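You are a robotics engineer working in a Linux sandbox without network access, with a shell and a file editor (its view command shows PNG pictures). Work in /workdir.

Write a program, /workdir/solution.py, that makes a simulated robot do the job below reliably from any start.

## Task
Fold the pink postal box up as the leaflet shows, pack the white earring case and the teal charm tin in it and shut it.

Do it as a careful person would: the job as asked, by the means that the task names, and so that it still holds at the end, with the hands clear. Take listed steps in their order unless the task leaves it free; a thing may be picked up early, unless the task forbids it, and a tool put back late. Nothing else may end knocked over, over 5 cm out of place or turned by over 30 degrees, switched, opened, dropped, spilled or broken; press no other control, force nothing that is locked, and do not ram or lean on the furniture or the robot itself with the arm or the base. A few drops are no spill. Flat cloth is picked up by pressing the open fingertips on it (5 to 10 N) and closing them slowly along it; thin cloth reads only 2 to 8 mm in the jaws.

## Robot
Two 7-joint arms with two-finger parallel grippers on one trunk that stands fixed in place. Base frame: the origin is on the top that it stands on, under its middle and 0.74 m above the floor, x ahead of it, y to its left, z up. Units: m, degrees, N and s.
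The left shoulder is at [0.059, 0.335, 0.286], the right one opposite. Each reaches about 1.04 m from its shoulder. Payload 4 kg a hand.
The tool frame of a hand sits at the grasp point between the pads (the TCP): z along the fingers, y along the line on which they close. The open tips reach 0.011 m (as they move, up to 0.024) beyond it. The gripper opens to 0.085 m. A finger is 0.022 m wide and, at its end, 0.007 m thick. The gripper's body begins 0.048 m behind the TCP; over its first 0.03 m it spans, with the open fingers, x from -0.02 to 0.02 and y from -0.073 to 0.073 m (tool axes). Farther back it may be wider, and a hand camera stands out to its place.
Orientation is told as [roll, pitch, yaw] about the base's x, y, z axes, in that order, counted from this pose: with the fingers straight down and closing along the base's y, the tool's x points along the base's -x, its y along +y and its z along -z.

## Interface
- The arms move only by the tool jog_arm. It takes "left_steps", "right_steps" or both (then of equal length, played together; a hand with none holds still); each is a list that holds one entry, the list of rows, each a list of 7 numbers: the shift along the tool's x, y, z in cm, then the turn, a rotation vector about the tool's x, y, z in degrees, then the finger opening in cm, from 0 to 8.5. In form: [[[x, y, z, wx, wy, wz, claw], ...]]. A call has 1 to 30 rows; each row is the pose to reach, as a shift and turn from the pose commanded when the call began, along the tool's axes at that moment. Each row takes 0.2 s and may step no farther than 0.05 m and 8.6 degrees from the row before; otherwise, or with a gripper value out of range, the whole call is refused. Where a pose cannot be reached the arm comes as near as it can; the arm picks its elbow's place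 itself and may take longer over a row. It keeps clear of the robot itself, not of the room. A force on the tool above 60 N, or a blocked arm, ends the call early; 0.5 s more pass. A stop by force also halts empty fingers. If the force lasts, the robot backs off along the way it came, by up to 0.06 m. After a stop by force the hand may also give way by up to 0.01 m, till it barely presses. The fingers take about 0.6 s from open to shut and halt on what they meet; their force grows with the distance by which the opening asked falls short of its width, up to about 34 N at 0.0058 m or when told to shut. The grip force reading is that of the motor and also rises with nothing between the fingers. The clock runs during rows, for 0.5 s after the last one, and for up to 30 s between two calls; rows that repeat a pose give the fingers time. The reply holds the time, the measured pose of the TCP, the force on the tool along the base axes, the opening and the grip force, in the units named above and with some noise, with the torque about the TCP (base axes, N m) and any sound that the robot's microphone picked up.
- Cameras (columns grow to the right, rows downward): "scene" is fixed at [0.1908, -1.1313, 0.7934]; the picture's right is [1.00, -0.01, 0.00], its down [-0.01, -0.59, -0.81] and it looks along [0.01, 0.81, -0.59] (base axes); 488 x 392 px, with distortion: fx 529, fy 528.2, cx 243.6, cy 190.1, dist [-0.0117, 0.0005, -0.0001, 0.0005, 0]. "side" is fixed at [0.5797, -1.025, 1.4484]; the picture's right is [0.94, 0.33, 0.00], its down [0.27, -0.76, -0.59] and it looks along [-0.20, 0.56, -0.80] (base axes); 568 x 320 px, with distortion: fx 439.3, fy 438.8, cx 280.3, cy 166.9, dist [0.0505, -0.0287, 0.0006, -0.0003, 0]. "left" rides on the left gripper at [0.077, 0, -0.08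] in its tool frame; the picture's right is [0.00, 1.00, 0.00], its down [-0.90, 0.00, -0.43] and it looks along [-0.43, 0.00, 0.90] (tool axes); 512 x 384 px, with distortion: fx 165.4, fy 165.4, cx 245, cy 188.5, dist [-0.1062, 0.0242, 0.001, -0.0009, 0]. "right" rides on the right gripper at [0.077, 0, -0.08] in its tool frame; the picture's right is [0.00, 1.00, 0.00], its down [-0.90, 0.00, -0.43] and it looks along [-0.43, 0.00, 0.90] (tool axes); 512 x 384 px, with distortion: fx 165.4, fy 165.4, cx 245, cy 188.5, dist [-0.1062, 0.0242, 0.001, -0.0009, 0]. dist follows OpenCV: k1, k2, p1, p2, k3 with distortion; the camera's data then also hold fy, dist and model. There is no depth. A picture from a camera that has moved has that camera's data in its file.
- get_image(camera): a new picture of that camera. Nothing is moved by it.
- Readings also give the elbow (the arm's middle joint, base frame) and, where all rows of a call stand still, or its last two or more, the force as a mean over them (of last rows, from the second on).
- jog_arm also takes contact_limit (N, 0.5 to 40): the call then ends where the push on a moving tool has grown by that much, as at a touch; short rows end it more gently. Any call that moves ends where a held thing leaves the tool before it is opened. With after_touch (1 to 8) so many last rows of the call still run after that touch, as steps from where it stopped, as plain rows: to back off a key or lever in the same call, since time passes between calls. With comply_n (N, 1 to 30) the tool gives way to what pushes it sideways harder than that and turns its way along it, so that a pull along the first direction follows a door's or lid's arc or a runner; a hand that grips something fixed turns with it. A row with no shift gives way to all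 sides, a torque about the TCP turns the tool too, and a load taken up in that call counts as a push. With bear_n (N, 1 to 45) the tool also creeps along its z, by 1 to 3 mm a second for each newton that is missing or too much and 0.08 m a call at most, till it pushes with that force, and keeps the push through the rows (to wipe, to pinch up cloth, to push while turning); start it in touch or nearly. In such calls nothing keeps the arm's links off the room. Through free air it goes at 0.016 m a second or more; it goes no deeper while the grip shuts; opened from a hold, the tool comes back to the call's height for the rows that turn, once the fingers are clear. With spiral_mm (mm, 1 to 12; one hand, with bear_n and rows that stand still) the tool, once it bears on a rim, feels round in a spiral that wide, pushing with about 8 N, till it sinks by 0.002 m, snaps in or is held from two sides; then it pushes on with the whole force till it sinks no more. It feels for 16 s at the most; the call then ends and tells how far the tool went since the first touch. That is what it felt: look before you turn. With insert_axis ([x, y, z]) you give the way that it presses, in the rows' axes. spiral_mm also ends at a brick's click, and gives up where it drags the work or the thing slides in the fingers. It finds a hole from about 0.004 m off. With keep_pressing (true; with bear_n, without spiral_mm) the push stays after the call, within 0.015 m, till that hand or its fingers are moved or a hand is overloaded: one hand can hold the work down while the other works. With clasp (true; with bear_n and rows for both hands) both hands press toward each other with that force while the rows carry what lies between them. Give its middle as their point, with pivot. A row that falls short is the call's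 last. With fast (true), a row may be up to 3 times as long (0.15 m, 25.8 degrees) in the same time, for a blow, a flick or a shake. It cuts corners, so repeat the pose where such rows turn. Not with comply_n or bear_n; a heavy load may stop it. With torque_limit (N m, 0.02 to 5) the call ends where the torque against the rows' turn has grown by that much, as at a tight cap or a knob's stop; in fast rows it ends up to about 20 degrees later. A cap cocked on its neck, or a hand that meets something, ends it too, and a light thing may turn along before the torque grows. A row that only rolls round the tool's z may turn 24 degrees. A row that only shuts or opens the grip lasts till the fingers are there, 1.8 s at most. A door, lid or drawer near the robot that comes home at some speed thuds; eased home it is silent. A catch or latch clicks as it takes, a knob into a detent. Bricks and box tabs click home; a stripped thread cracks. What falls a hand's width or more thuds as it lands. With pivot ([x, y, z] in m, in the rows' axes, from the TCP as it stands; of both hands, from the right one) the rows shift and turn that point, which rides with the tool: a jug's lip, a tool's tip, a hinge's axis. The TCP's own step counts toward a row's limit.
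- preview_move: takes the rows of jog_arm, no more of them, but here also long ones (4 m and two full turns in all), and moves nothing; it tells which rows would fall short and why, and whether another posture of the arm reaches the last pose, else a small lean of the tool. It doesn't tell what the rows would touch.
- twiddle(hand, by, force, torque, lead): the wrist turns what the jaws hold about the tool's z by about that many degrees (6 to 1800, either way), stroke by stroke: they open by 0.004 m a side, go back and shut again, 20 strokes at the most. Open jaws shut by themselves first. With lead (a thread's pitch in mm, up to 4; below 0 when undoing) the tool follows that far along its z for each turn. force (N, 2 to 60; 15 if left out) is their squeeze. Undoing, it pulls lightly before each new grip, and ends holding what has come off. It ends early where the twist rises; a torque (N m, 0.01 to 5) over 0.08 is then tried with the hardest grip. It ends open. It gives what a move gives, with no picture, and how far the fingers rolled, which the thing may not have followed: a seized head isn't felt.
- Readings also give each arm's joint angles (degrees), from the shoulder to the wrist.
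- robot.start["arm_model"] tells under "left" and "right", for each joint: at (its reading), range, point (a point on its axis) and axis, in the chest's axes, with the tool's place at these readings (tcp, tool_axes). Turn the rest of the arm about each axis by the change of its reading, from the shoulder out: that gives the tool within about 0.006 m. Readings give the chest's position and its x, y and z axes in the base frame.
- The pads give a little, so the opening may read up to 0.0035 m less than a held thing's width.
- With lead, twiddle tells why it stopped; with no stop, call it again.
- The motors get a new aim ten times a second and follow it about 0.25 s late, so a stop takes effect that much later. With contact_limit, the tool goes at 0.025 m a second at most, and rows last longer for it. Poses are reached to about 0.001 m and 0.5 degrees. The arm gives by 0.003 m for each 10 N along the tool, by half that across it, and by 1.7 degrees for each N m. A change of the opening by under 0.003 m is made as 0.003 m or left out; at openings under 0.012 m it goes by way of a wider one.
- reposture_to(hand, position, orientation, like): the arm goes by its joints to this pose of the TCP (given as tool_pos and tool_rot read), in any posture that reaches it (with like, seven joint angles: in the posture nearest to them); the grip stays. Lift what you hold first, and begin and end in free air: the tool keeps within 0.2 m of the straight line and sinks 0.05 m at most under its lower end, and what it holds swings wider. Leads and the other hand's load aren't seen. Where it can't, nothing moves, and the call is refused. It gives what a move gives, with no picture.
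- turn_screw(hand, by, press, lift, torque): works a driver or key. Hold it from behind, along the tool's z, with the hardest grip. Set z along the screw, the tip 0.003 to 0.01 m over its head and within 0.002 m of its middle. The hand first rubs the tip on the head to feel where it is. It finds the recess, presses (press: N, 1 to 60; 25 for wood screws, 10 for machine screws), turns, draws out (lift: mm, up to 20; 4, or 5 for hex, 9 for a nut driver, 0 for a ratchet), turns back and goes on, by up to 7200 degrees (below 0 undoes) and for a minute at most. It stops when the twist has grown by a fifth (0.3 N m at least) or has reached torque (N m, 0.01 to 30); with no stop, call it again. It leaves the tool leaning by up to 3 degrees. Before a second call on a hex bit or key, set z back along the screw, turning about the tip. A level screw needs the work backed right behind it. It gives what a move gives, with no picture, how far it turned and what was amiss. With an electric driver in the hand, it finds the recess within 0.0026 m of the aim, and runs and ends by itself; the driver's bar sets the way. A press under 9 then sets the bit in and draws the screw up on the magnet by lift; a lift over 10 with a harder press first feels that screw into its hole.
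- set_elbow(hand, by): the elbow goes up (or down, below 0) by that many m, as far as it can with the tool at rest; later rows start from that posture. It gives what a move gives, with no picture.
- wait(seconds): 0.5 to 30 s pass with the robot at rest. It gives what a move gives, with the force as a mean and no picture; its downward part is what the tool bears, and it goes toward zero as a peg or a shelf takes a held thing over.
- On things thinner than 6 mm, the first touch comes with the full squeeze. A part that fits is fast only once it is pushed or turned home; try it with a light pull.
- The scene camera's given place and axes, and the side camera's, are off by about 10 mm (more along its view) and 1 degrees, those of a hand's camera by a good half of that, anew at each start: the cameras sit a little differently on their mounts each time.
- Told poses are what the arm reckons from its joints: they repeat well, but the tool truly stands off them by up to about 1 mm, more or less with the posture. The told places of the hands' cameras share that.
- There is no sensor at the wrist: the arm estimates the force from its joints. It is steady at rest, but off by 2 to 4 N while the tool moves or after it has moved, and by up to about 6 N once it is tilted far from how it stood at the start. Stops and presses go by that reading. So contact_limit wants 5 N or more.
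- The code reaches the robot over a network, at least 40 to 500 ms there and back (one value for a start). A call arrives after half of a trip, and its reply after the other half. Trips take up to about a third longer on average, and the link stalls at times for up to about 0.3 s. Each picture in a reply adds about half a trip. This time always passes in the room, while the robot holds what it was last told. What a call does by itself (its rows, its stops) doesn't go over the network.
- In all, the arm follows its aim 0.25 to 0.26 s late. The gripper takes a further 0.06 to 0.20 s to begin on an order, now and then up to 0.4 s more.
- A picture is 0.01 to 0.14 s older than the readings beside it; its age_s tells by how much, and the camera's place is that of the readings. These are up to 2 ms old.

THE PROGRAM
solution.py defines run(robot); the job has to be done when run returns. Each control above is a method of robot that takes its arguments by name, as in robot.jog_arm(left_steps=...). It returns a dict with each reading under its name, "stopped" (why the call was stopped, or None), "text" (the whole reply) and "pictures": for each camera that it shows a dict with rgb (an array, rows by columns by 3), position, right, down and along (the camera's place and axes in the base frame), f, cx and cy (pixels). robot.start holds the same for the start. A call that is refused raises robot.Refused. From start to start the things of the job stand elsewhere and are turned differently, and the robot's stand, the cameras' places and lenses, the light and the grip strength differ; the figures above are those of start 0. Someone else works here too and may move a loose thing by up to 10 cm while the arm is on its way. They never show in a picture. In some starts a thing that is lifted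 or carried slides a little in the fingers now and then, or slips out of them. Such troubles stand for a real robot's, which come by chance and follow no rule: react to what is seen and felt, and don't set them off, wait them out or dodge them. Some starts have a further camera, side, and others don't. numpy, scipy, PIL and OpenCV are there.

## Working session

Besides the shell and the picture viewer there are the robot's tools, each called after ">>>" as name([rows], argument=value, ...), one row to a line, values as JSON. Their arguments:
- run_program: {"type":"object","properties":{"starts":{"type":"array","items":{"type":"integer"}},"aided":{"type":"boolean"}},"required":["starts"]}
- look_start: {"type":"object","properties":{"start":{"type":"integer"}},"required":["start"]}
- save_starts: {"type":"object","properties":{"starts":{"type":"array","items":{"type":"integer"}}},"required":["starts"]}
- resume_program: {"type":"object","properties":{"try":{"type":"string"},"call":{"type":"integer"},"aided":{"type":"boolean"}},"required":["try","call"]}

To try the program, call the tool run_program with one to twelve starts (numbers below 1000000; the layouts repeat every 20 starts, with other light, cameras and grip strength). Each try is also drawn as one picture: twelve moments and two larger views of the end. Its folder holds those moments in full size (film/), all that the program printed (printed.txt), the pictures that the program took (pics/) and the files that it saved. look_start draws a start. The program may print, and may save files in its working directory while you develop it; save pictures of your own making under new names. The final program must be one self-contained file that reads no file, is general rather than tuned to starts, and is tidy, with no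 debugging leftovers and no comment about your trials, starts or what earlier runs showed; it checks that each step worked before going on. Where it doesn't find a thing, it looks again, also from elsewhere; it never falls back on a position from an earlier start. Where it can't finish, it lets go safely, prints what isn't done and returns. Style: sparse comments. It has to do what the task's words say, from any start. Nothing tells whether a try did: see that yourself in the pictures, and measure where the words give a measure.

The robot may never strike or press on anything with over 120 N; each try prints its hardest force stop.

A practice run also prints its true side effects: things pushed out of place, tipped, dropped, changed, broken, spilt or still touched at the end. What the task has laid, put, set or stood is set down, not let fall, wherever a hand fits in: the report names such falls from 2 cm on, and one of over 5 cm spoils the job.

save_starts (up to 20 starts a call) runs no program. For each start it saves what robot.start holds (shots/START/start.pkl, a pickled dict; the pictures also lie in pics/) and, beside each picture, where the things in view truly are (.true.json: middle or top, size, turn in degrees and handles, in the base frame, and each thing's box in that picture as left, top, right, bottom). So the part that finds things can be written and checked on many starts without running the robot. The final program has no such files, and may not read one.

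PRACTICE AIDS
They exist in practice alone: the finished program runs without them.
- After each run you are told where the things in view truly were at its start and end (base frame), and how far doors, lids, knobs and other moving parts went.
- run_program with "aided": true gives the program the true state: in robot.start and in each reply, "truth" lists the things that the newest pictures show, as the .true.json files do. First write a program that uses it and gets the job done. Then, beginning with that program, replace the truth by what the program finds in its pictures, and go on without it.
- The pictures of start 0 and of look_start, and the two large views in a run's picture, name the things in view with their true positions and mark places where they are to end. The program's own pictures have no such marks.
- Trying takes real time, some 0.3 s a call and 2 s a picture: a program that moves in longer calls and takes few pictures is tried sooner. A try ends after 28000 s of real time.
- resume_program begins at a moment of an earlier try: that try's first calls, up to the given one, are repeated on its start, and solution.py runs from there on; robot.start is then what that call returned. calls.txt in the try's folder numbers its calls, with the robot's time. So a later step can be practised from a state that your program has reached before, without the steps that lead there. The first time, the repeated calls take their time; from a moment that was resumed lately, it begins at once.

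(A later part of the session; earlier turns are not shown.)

View /workdir/v/all_scene.png

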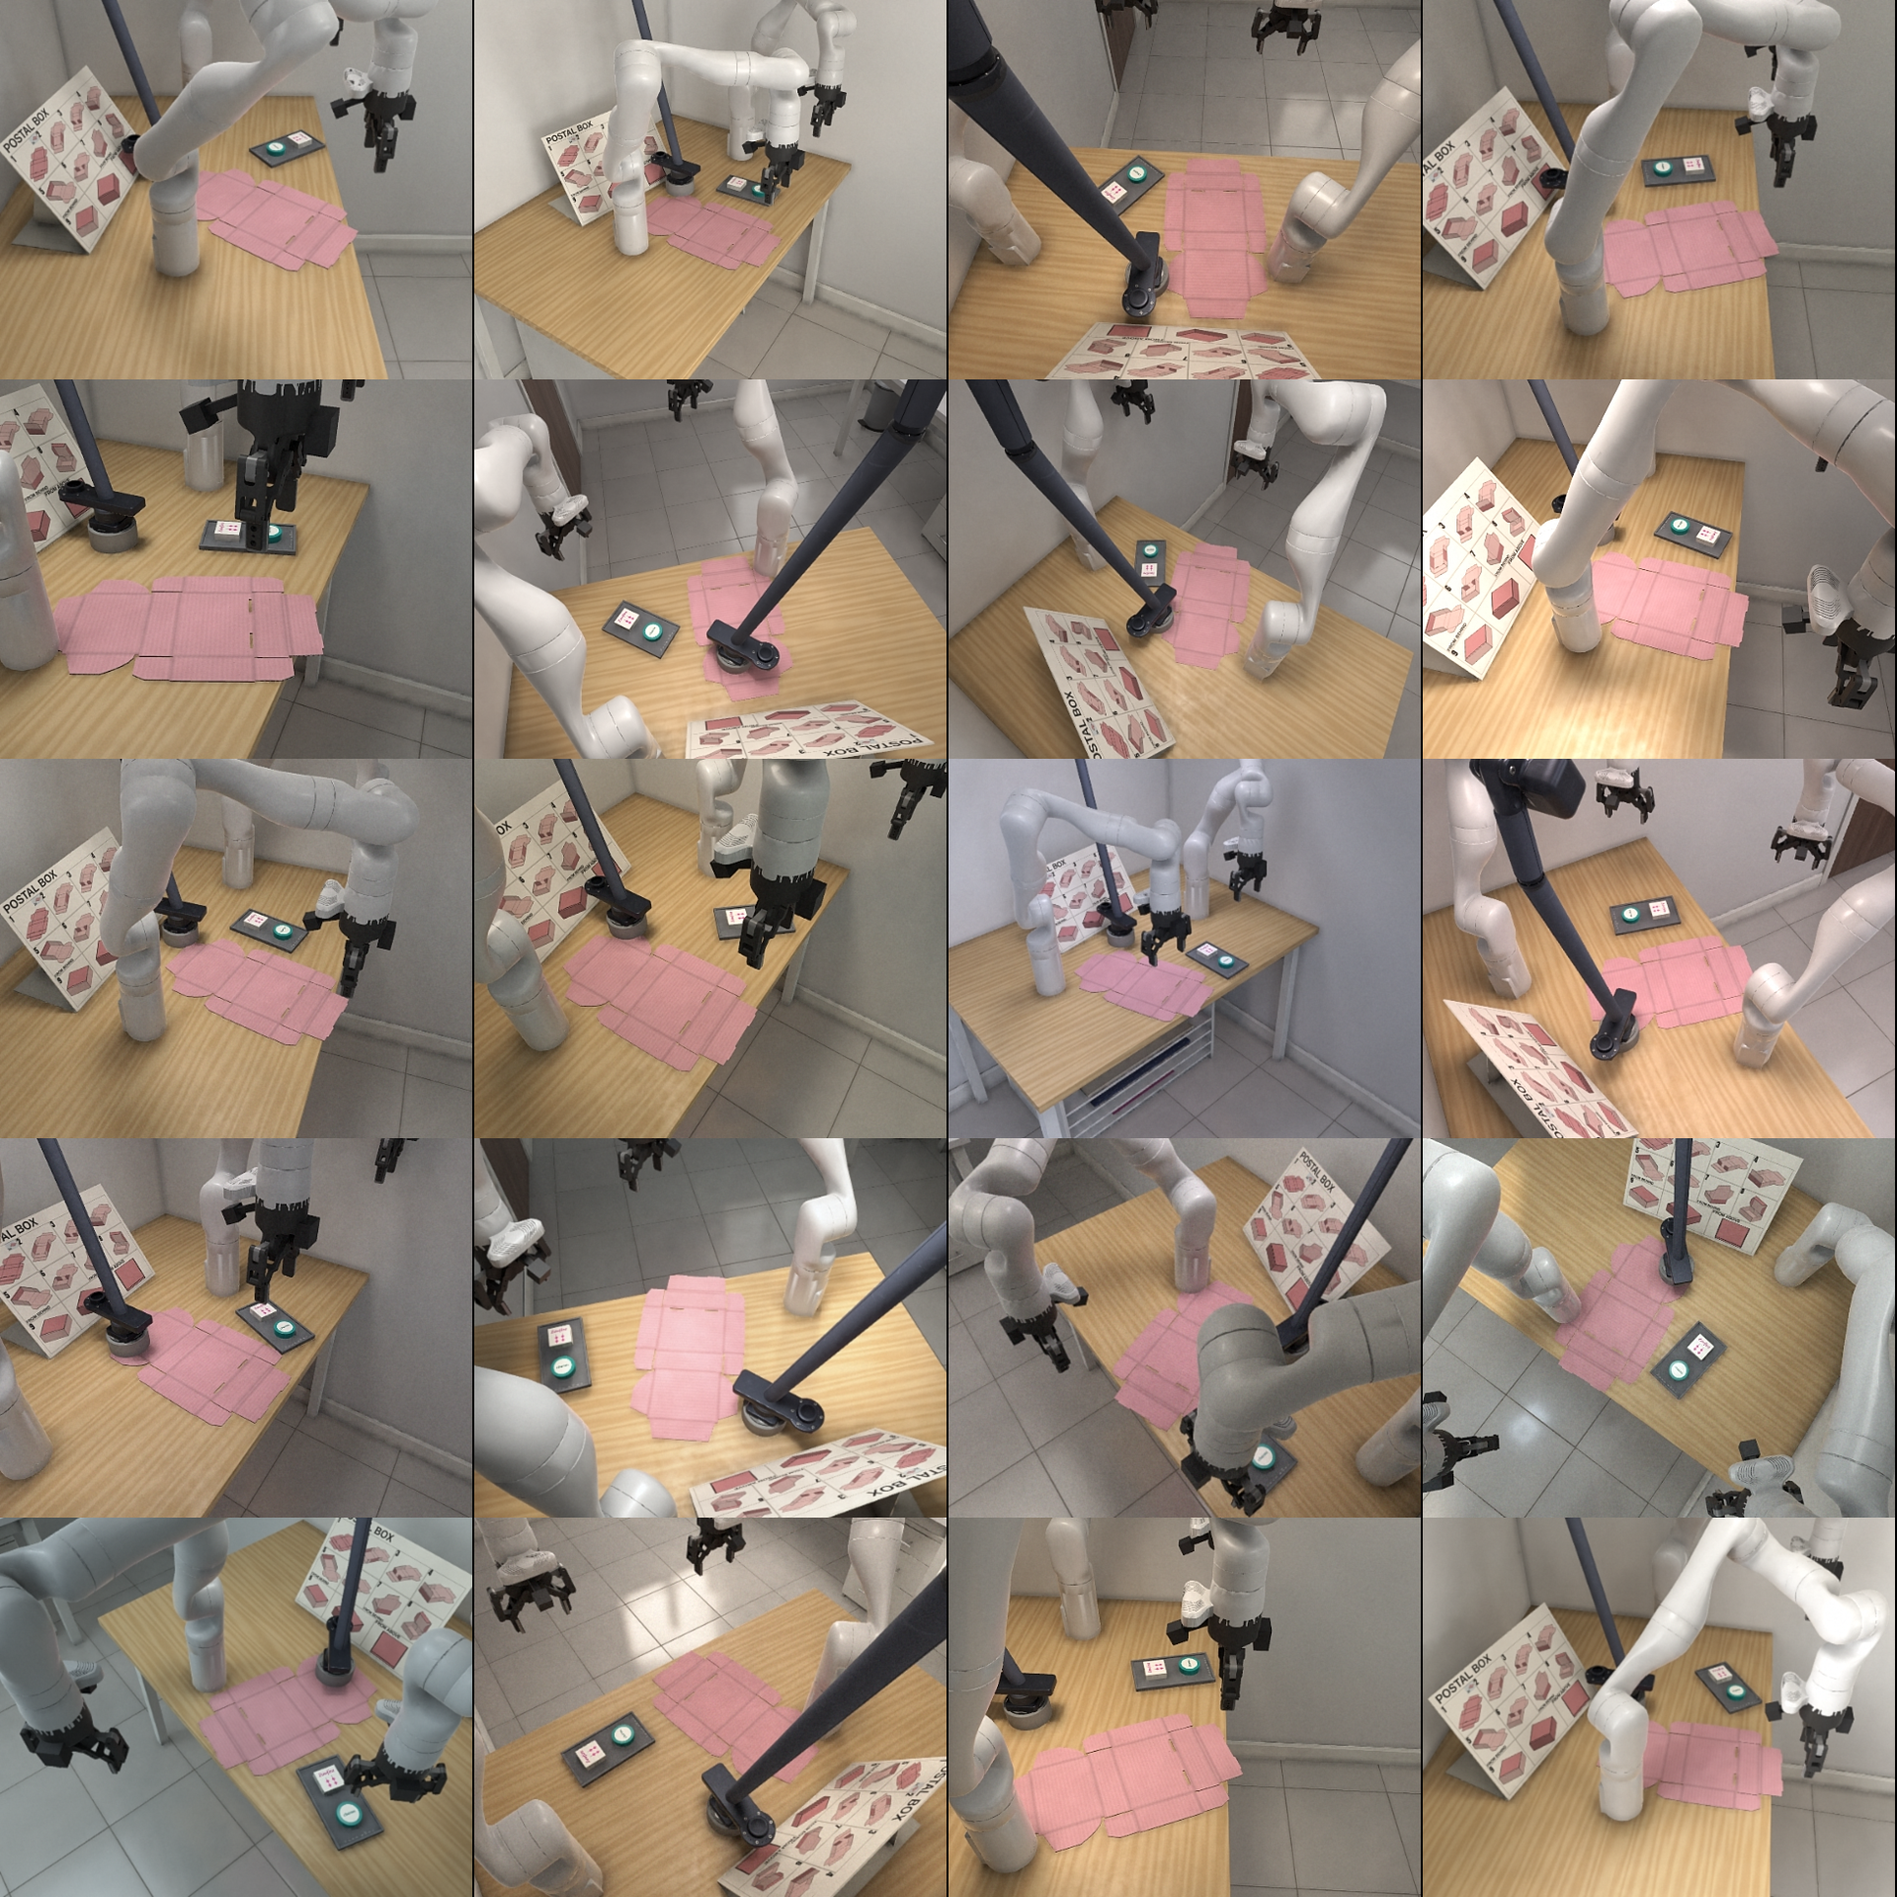

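View /workdir/v/all_side.png

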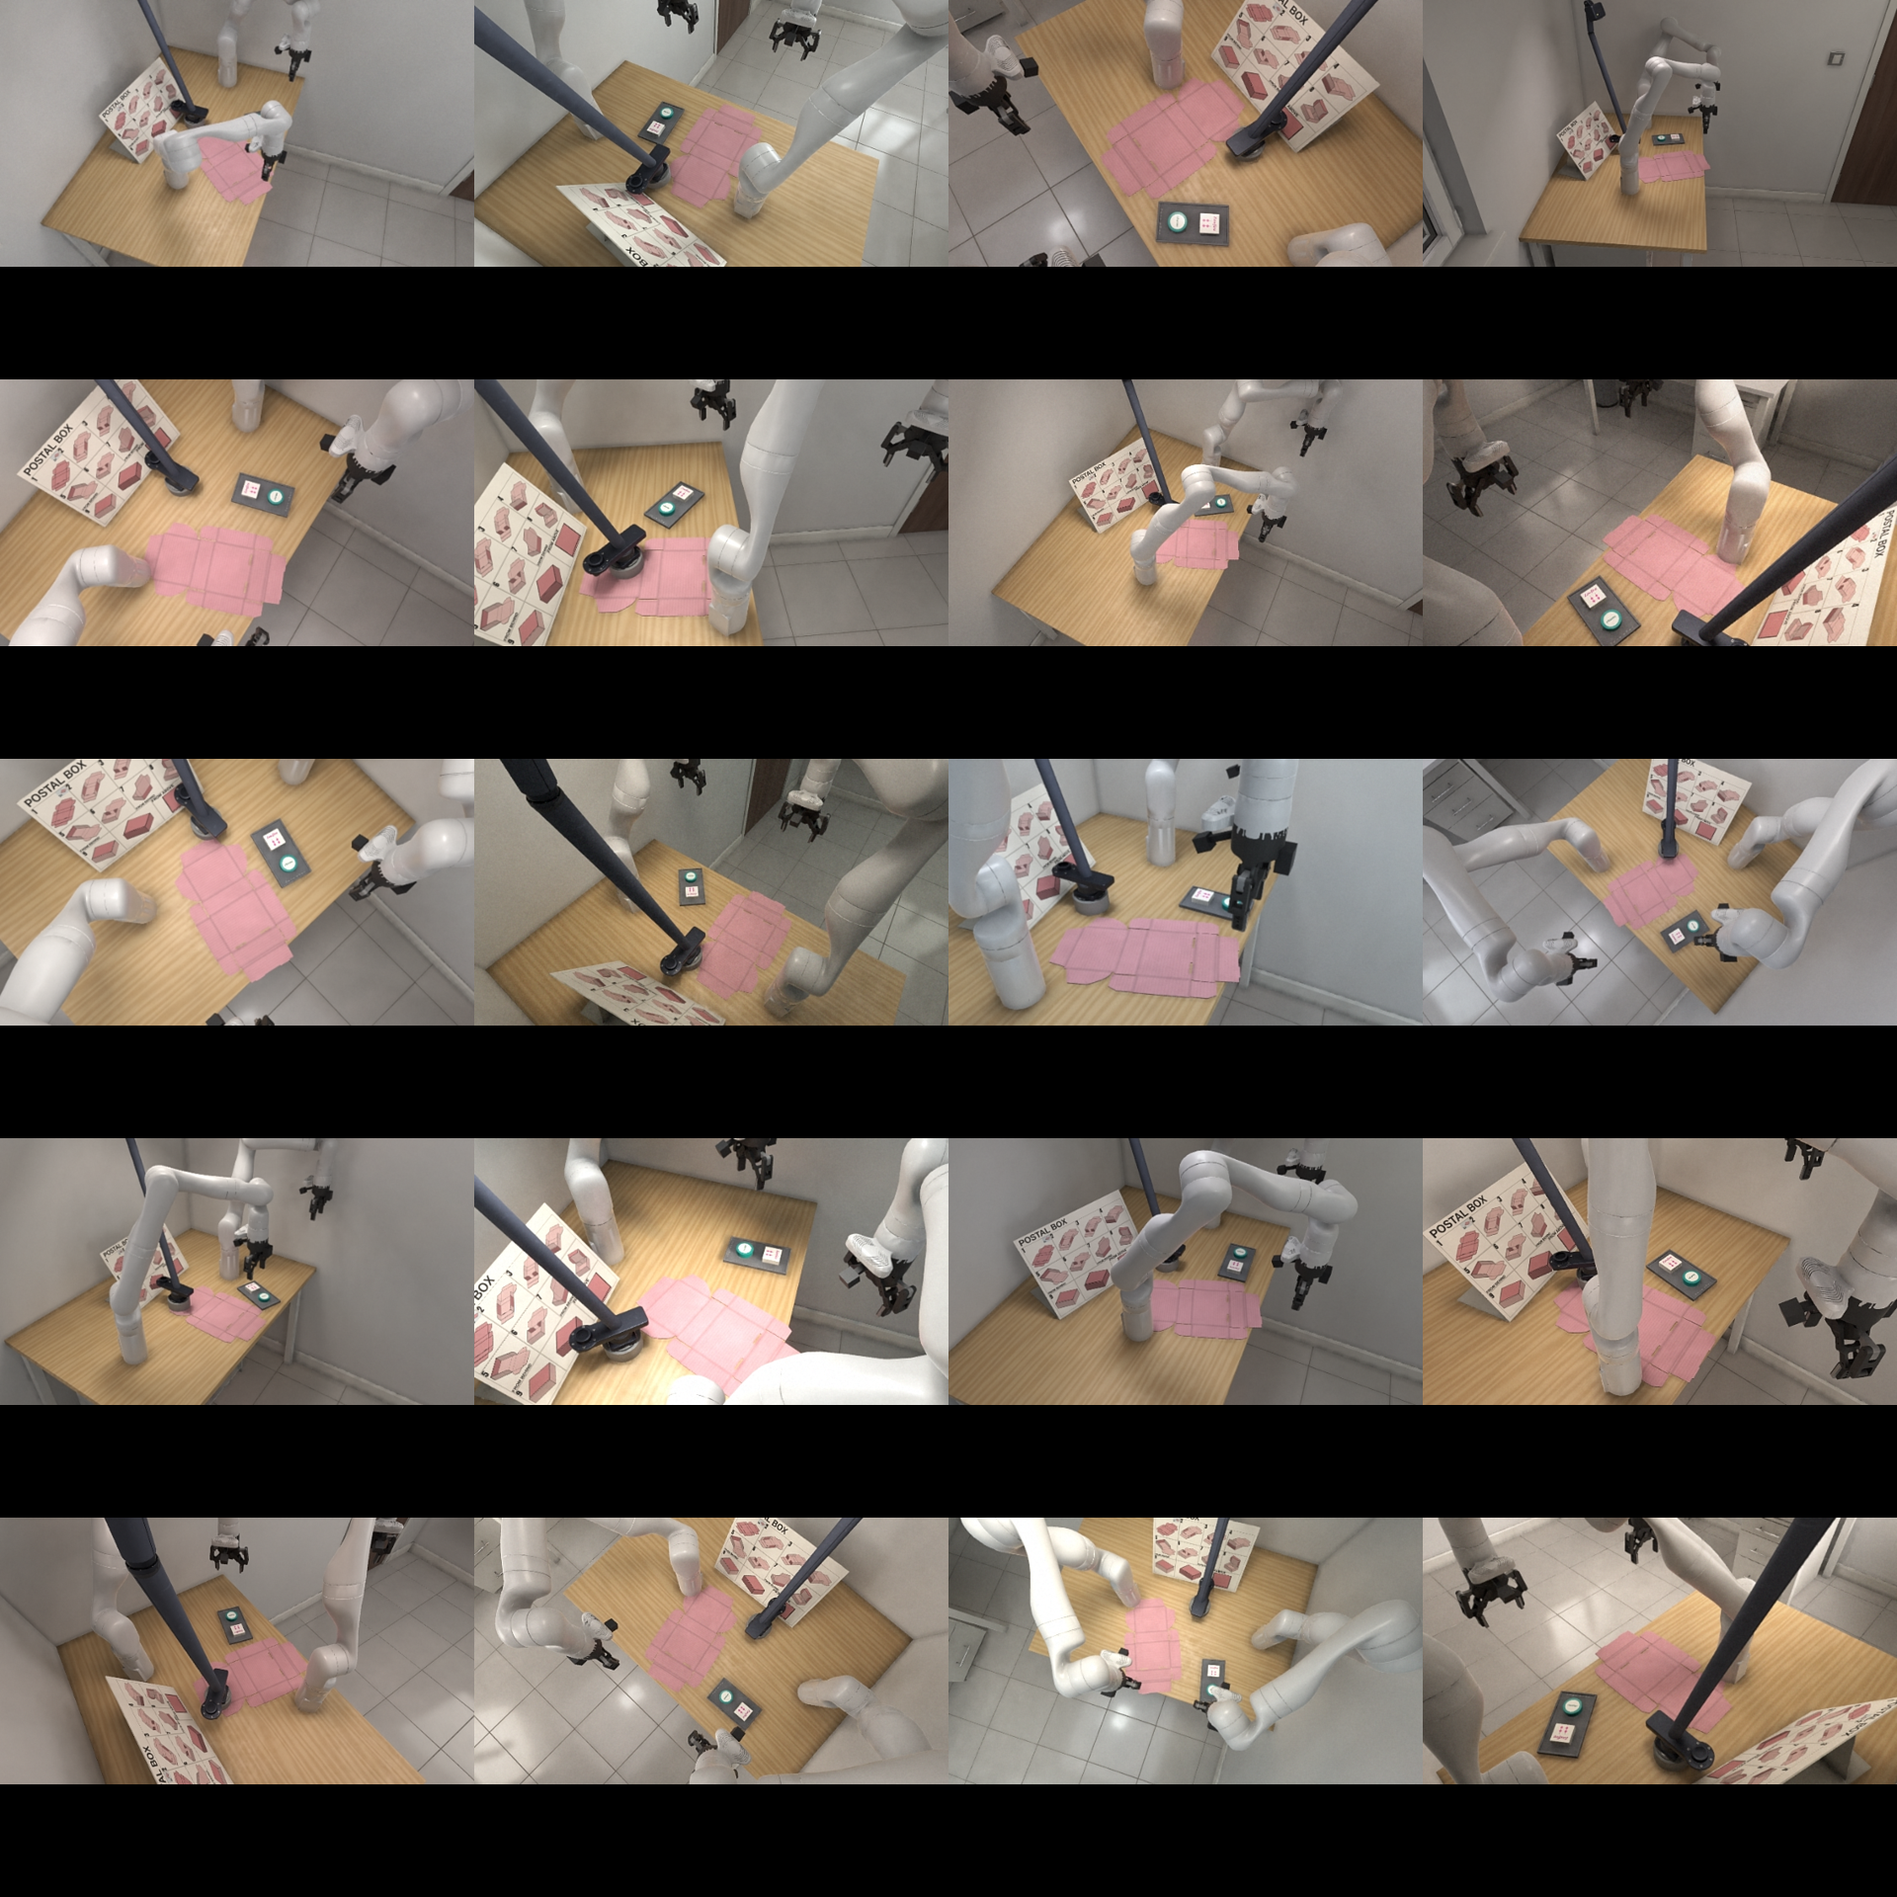

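```bash
cd /workdir; cat > tools_truth.py <<'E'
import json,glob,numpy as np
def truth(i):
    T={}
    for f in glob.glob(f'shots/{i}/pics/*.true.json'):
        for t in json.load(open(f))['things']: T[t['name']]=t
    return T
if __name__=='__main__':
  names=set()
  for i in range(20):
    T=truth(i); names|=set(T)
    b=T['pink postal box']
    print(i,b['centre'],b['size'],b['yaw'],'|',*[ (T[n]['centre'],T[n]['size'],T[n]['yaw']) for n in ['white earring case','teal charm tin']], T.get('pink postal box inside',{}).get('size'))
  print(names)
  for n in sorted(names):
    R=[]
    for i in range(20):
        T=truth(i)
        if n not in T: continue
        b=T['pink postal box']; c=np.array(b['centre']); c[2]=0; a=np.radians(b['yaw'])
        M=np.array([[np.cos(a),np.sin(a),0],[-np.sin(a),np.cos(a),0],[0,0,1]])
        t=T[n]
        r=list(M@(np.array(t.get('centre',t.get('top')))-c)*1000)
        if 'pivot' in t: r+=list(M@(np.array(t['pivot'])-c)*1000)+list(M@np.array(t['axis']))
        if 'handles' in t: r+=list(M@(np.array(t['handles'][0])-c)*1000)
        R.append(r)
    L=max(len(r) for r in R); R=np.array([r for r in R if len(r)==L])
    np.set_printoptions(precision=1,suppress=True,linewidth=200)
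    print(n,len(R),R.mean(0),'sd',R.std(0).max().round(1), t.get('size'),t.get('shut_open'))
E
python3 tools_truth.py
```

```text
0 [0.287, -0.189, 0.002] [0.163, 0.133, 0.003] 54.0 | ([0.37, 0.164, 0.017], [0.052, 0.052, 0.018], -55.0) ([0.298, 0.114, 0.017], [0.054, 0.054, 0.017], -55.0) [0.136, 0.096]
1 [0.252, -0.139, 0.002] [0.163, 0.133, 0.003] 90.0 | ([0.165, 0.114, 0.017], [0.052, 0.052, 0.018], 94.0) ([0.253, 0.12, 0.017], [0.054, 0.054, 0.017], 94.0) [0.136, 0.096]
2 [0.203, -0.154, 0.002] [0.163, 0.133, 0.003] 92.0 | ([0.228, 0.122, 0.017], [0.052, 0.052, 0.018], 52.0) ([0.297, 0.068, 0.017], [0.054, 0.054, 0.017], 52.0) [0.136, 0.096]
3 [0.303, -0.097, 0.002] [0.163, 0.133, 0.003] 107.0 | ([0.273, 0.176, 0.017], [0.052, 0.052, 0.018], -78.0) ([0.187, 0.158, 0.017], [0.054, 0.054, 0.017], -78.0) [0.136, 0.096]
4 [0.307, -0.156, 0.002] [0.163, 0.133, 0.003] 112.0 | ([0.217, 0.107, 0.017], [0.052, 0.052, 0.018], 107.0) ([0.302, 0.132, 0.017], [0.054, 0.054, 0.017], 107.0) [0.136, 0.096]
5 [0.084, -0.147, 0.002] [0.163, 0.133, 0.003] 40.0 | ([0.319, 0.067, 0.017], [0.052, 0.052, 0.018], -86.0) ([0.231, 0.06, 0.017], [0.054, 0.054, 0.017], -86.0) [0.136, 0.096]
6 [0.202, -0.068, 0.002] [0.163, 0.133, 0.003] 114.0 | ([0.121, 0.131, 0.017], [0.052, 0.052, 0.018], 126.0) ([0.192, 0.182, 0.017], [0.054, 0.054, 0.017], 126.0) [0.136, 0.096]
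7 [0.256, -0.202, 0.002] [0.163, 0.133, 0.003] 84.0 | ([0.314, 0.035, 0.017], [0.052, 0.052, 0.018], -107.0) ([0.23, 0.061, 0.017], [0.054, 0.054, 0.017], -107.0) [0.136, 0.096]
8 [0.303, -0.129, 0.002] [0.163, 0.133, 0.003] 78.0 | ([0.184, 0.119, 0.017], [0.052, 0.052, 0.018], 76.0) ([0.27, 0.098, 0.017], [0.054, 0.054, 0.017], 76.0) [0.136, 0.096]
9 [0.238, -0.12, 0.002] [0.163, 0.133, 0.003] 92.0 | ([0.232, 0.166, 0.017], [0.052, 0.052, 0.018], 131.0) ([0.298, 0.224, 0.017], [0.054, 0.054, 0.017], 131.0) [0.136, 0.096]
10 [0.294, -0.085, 0.002] [0.163, 0.133, 0.003] 109.0 | ([0.286, 0.159, 0.017], [0.052, 0.052, 0.018], 92.0) ([0.374, 0.161, 0.017], [0.054, 0.054, 0.017], 92.0) [0.136, 0.096]
11 [0.216, -0.129, 0.002] [0.163, 0.133, 0.003] 31.0 | ([0.417, 0.024, 0.017], [0.052, 0.052, 0.018], -149.0) ([0.373, 0.1, 0.017], [0.054, 0.054, 0.017], -149.0) [0.136, 0.096]
12 [0.213, 0.051, 0.002] [0.163, 0.133, 0.003] 87.0 | ([0.225, 0.277, 0.017], [0.052, 0.052, 0.018], 68.0) ([0.306, 0.243, 0.017], [0.054, 0.054, 0.017], 68.0) [0.136, 0.096]
13 [0.258, -0.109, 0.002] [0.163, 0.133, 0.003] 27.0 | ([0.515, 0.085, 0.017], [0.052, 0.052, 0.018], -133.0) ([0.45, 0.144, 0.017], [0.054, 0.054, 0.017], -133.0) [0.136, 0.096]
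14 [0.243, -0.137, 0.002] [0.163, 0.133, 0.003] 110.0 | ([0.26, 0.081, 0.017], [0.052, 0.052, 0.018], -176.0) ([0.254, 0.169, 0.017], [0.054, 0.054, 0.017], -176.0) [0.136, 0.096]
15 [0.133, -0.197, 0.002] [0.163, 0.133, 0.003] 50.0 | ([0.237, 0.024, 0.017], [0.052, 0.052, 0.018], 37.0) ([0.29, -0.046, 0.017], [0.054, 0.054, 0.017], 37.0) [0.136, 0.096]
16 [0.161, -0.151, 0.002] [0.163, 0.133, 0.003] 36.0 | ([0.329, -0.013, 0.017], [0.052, 0.052, 0.018], 119.0) ([0.406, 0.03, 0.017], [0.054, 0.054, 0.017], 119.0) [0.136, 0.096]
17 [0.266, -0.162, 0.002] [0.163, 0.133, 0.003] 101.0 | ([0.297, 0.185, 0.017], [0.052, 0.052, 0.018], 3.0) ([0.301, 0.097, 0.017], [0.054, 0.054, 0.017], 3.0) [0.136, 0.096]
18 [0.295, -0.139, 0.002] [0.163, 0.133, 0.003] 113.0 | ([0.276, 0.156, 0.017], [0.052, 0.052, 0.018], 104.0) ([0.361, 0.177, 0.017], [0.054, 0.054, 0.017], 104.0) [0.136, 0.096]
19 [0.253, -0.165, 0.002] [0.163, 0.133, 0.003] 91.0 | ([0.246, 0.168, 0.017], [0.052, 0.052, 0.018], 36.0) ([0.297, 0.097, 0.017], [0.054, 0.054, 0.017], 36.0) [0.136, 0.096]
{'pink postal box back wall', 'pink postal box right back ear', 'pink postal box right front ear', 'pink postal box left back ear', 'order board', 'pink postal box lid flap', 'pink postal box left front ear', 'pink postal box wall top', 'pink postal box front wall', 'pink postal box inside', 'teal charm tin', 'pink postal box left side', 'white earring case', 'pink postal box right lid wing', 'pink postal box inner wall', 'pink postal box left lid wing', 'pink postal box', 'pink postal box right side', 'pink postal box lid'}
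order board 20 [259.9  -8.8   6. ] sd 78.5 [0.11, 0.2, 0.012] None
pink postal box 20 [0. 0. 2.] sd 0.0 [0.163, 0.133, 0.003] None
pink postal box back wall 14 [-0.  92.2  2.  -0.1 66.5  2.   1.   0.   0. ] sd 0.5 None [90.0, 0.0]
pink postal box front wall 19 [  0.2 -92.3   2.    0.  -66.6   2.   -1.   -0.    0. ] sd 0.7 None [90.0, 0.0]
pink postal box inner wall 19 [   0.2 -149.6    2.     0.1 -124.4    2.    -1.    -0.     0.     0.3 -166.7    2. ] sd 1.0 None [90.0, 0.0]
pink postal box inside 20 [0.  1.7 3. ] sd 0.4 [0.136, 0.096] None
pink postal box left back ear 12 [-107.2   91.8    2.  -107.9   63.2    2.     1.     0.     0.   -96.9  113.7    2. ] sd 0.8 None [90.0, 0.0]
pink postal box left front ear 18 [-106.8  -92.7    2.  -107.7  -63.3    2.    -1.    -0.     0.   -96.7 -115.4    2. ] sd 0.8 None [90.0, 0.0]
pink postal box left lid wing 5 [ -95.8  182.3    2.   -76.9  179.4    2.     0.     1.     0.  -112.   194.6    2. ] sd 1.3 None [90.0, 0.0]
pink postal box left side 15 [-107.1   -0.     2.   -81.5   -0.1    2.    -0.     1.     0. ] sd 0.6 None [90.0, 0.0]
pink postal box lid 2 [ -0.9 179.1   2.   -0.9 117.6   2.    1.    0.    0. ] sd 0.4 None [90.0, 0.0]
pink postal box lid flap 1 [ -1.6 261.2   2.   -0.9 240.6   2.    1.    0.    0.   -1.  275.5   2. ] sd 0.0 None [90.0, 0.0]
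pink postal box right back ear 11 [106.7  92.    2.  107.5  63.3   2.    1.    0.    0.  102.5 114.1   2. ] sd 0.8 None [90.0, 0.0]
pink postal box right front ear 20 [ 107.2  -92.4    2.   107.9  -63.1    2.    -1.    -0.     0.   102.8 -115.1    2. ] sd 0.8 None [90.0, 0.0]
pink postal box right lid wing 5 [ 95.3 182.7   2.   76.2 179.9   2.    0.   -1.    0.  111.1 194.9   2. ] sd 0.7 None [90.0, 0.0]
pink postal box right side 18 [107.1   0.1   2.   81.5   0.1   2.    0.   -1.    0. ] sd 0.7 None [90.0, 0.0]
pink postal box wall top 19 [   0.2 -121.1    2.     0.  -117.6    2.    -1.    -0.     0. ] sd 0.9 None [90.0, 0.0]
teal charm tin 20 [254.5 -20.3  17. ] sd 97.6 [0.054, 0.054, 0.017] None
white earring case 20 [265.7   3.3  17. ] sd 71.0 [0.052, 0.052, 0.018] None
```

```bash
cd /workdir; python3 -c "
import pickle,numpy as np
from PIL import Image
def g(i,c): return Image.fromarray(pickle.load(open(f'shots/{i}/start.pkl','rb'))['pictures'][c]['rgb'])
a=g(4,'side').crop((0,0,240,200)).resize((1200,1000),Image.LANCZOS).rotate(-42,expand=True)
a.save('v/leaf1.png')
g(4,'scene').crop((40,180,360,330)).resize((1600,750),Image.LANCZOS).save('v/blank.png')
"
```

```text
(no output)
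```

View /workdir/v/leaf1.png

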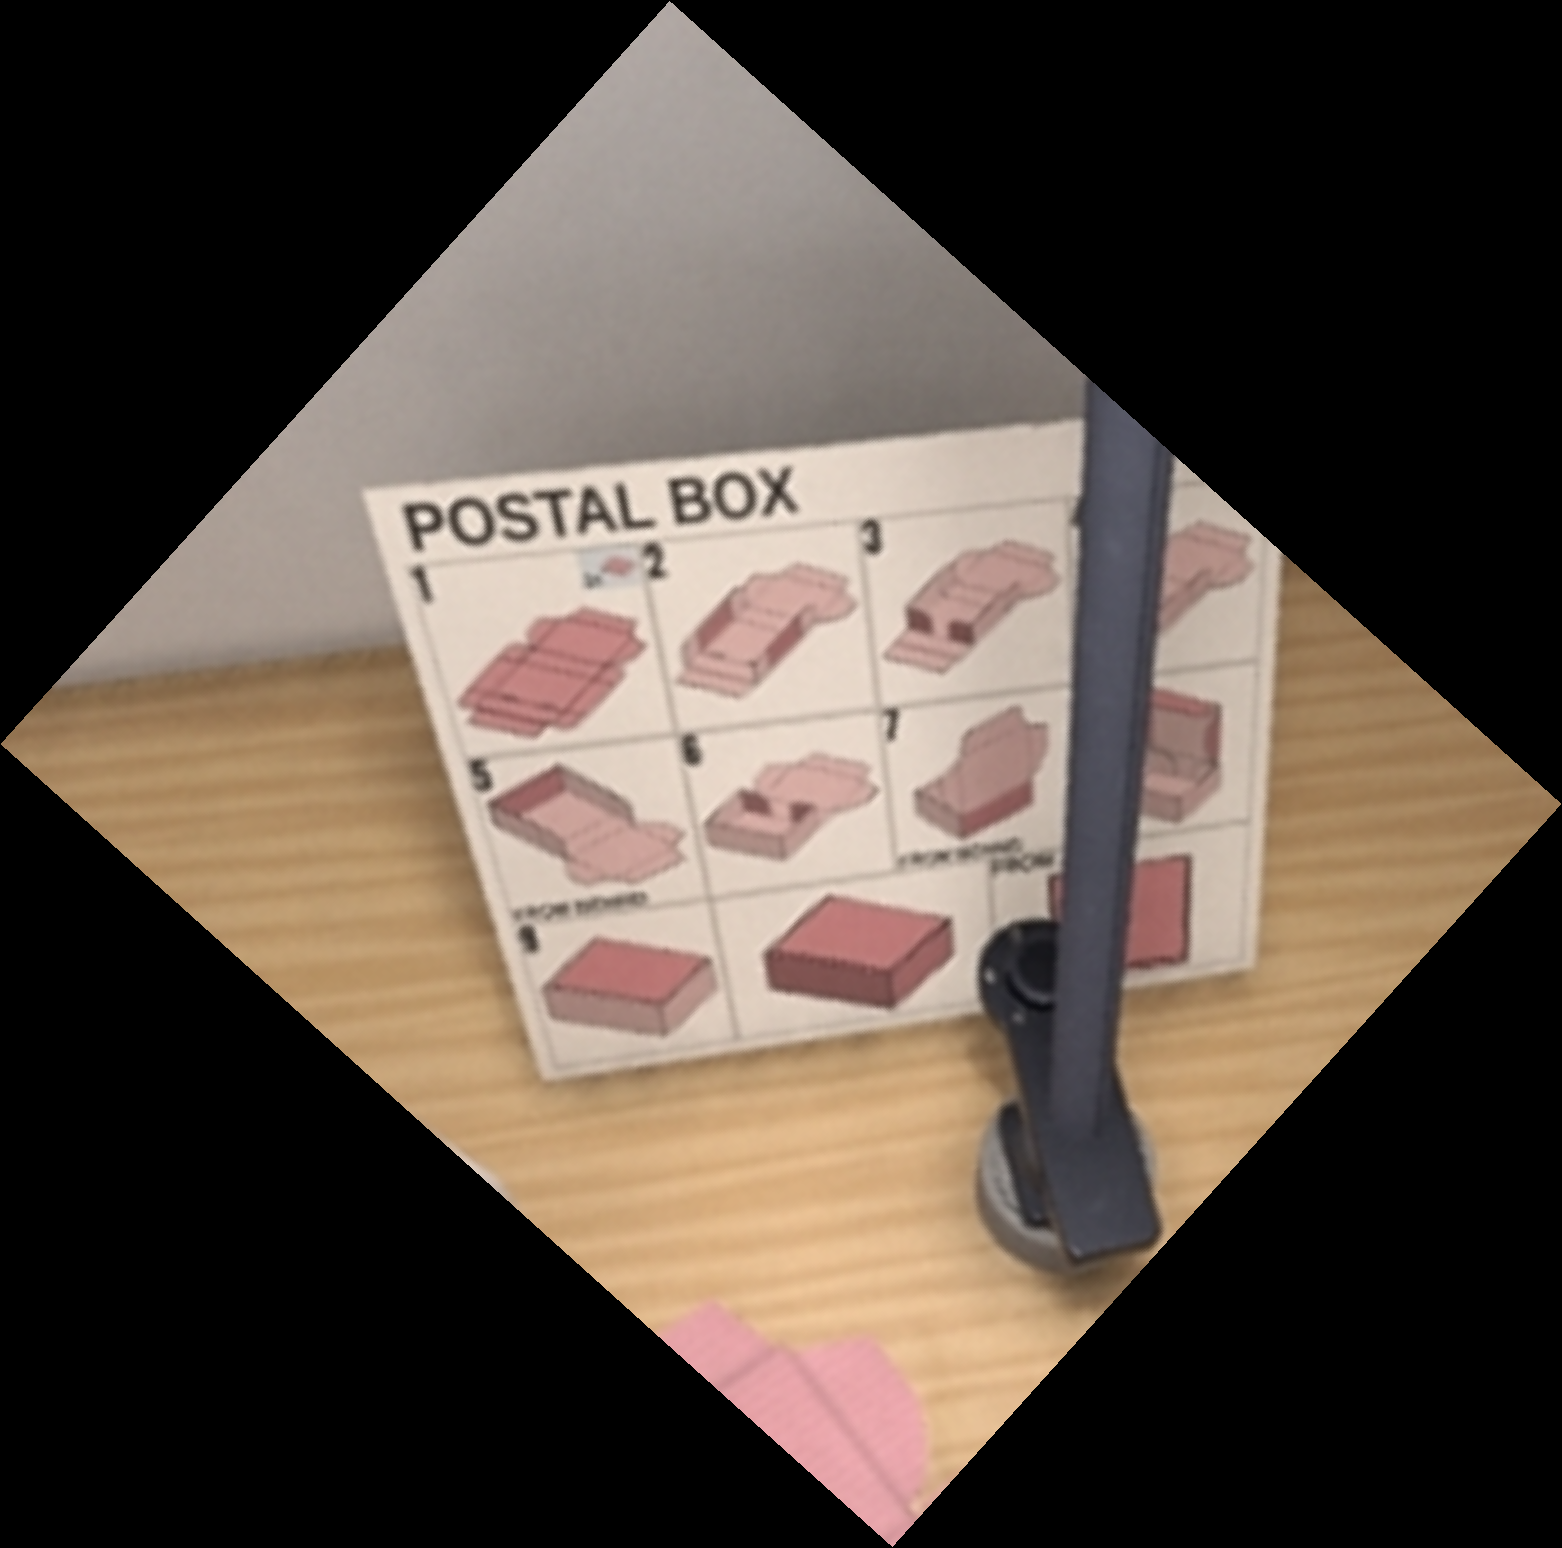

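View /workdir/v/blank.png

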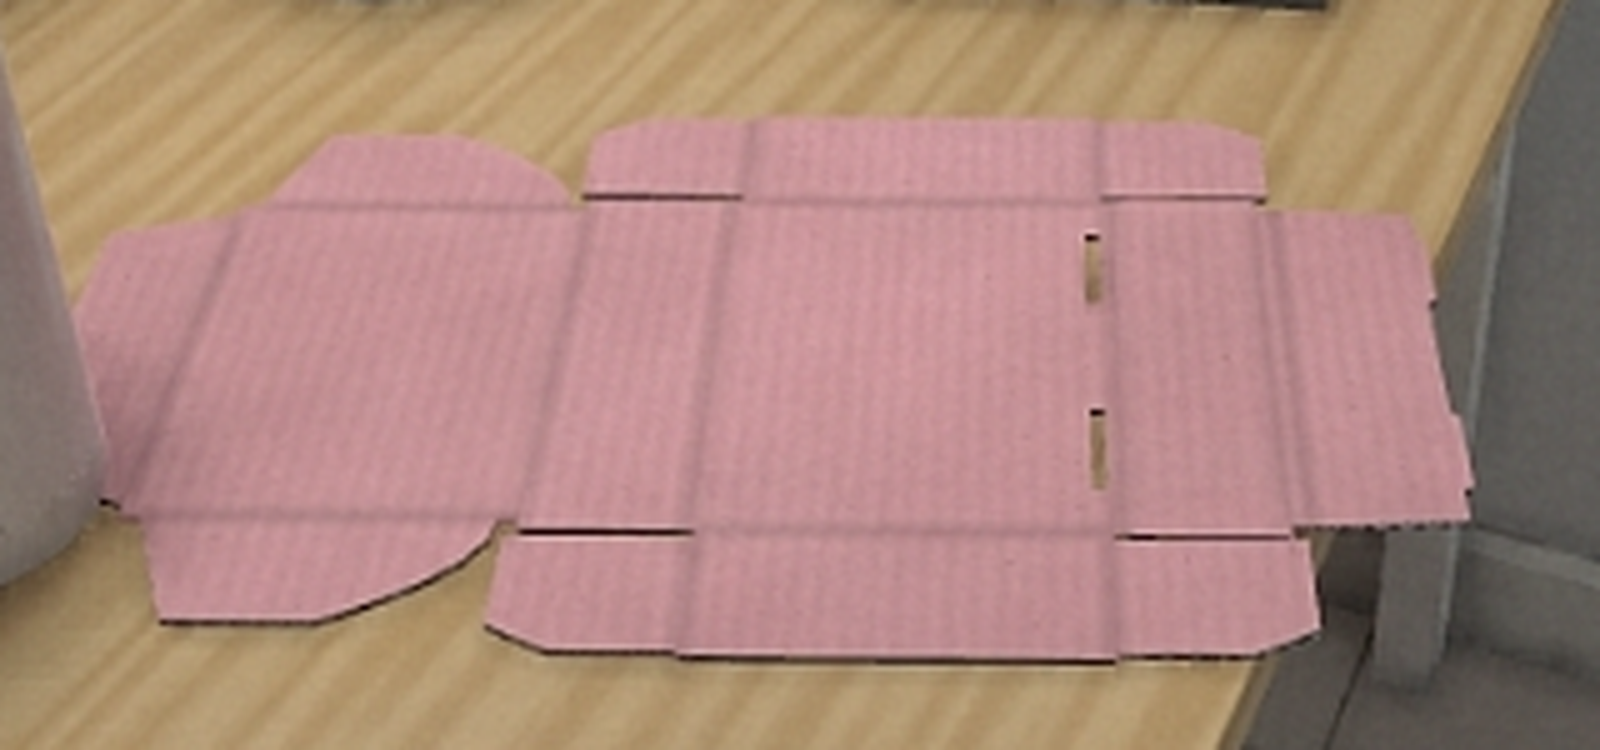

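```bash
cd /workdir; cat > topdown.py <<'E'
import pickle,numpy as np,cv2
from PIL import Image
def proj(p,P):
    d=P-np.array(p['position']); z=d@np.array(p['along']); x=d@np.array(p['right'])/z; y=d@np.array(p['down'])/z
    k1,k2,p1,p2,k3=p.get('dist',[0]*5); r=x*x+y*y; s=1+k1*r+k2*r*r+k3*r**3
    u=p['f']*(x*s+2*p1*x*y+p2*(r+2*x*x))+p['cx']; v=p.get('fy',p['f'])*(y*s+p1*(r+2*y*y)+2*p2*x*y)+p['cy']
    u=np.where(z>0.01,u,-99); return u,v
if __name__=='__main__':
  W=np.zeros((400*4,400*5,3),np.uint8)
  for i in range(20):
    s=pickle.load(open(f'shots/{i}/start.pkl','rb'))
    r,c=np.mgrid[:400,:400]; P=np.stack([0.75-r*0.003,0.6-c*0.003,0*r],-1)
    acc=np.zeros((400,400,3));best=np.full((400,400),-1.)
    for cam in ['scene','side']:
        p=s['pictures'][cam]; u,v=proj(p,P)
        im=cv2.remap(p['rgb'],u.astype('f4'),v.astype('f4'),cv2.INTER_LINEAR)
        sat=cv2.blur(im.max(2).astype(float)-im.min(2)+5*(im.sum(2)>0),(3,3))
        m=sat>best; acc[m]=im[m]; best[m]=sat[m]
    im=acc.astype('u1').copy()
    f=lambda x,y:(int((0.6-y)/0.003),int((0.75-x)/0.003))
    for y in (0.33,-0.33):
        cv2.circle(im,f(0.06,y),15,(0,0,255),1); cv2.circle(im,f(0.06,y),81,(0,0,255),1)
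    cv2.circle(im,f(0,0),3,(255,0,0),-1)
    for x in np.arange(0,0.61,0.1):
        for y in np.arange(-0.4,0.41,0.1): cv2.circle(im,f(x,y),1,(0,0,0),-1)
    cv2.putText(im,str(i),(5,25),0,0.8,(255,255,0),2)
    W[400*(i//5):400*(i//5+1),400*(i%5):400*(i%5+1)]=im
  Image.fromarray(W).save('v/top.png')
E
python3 topdown.py
```

```text
(no output)
```

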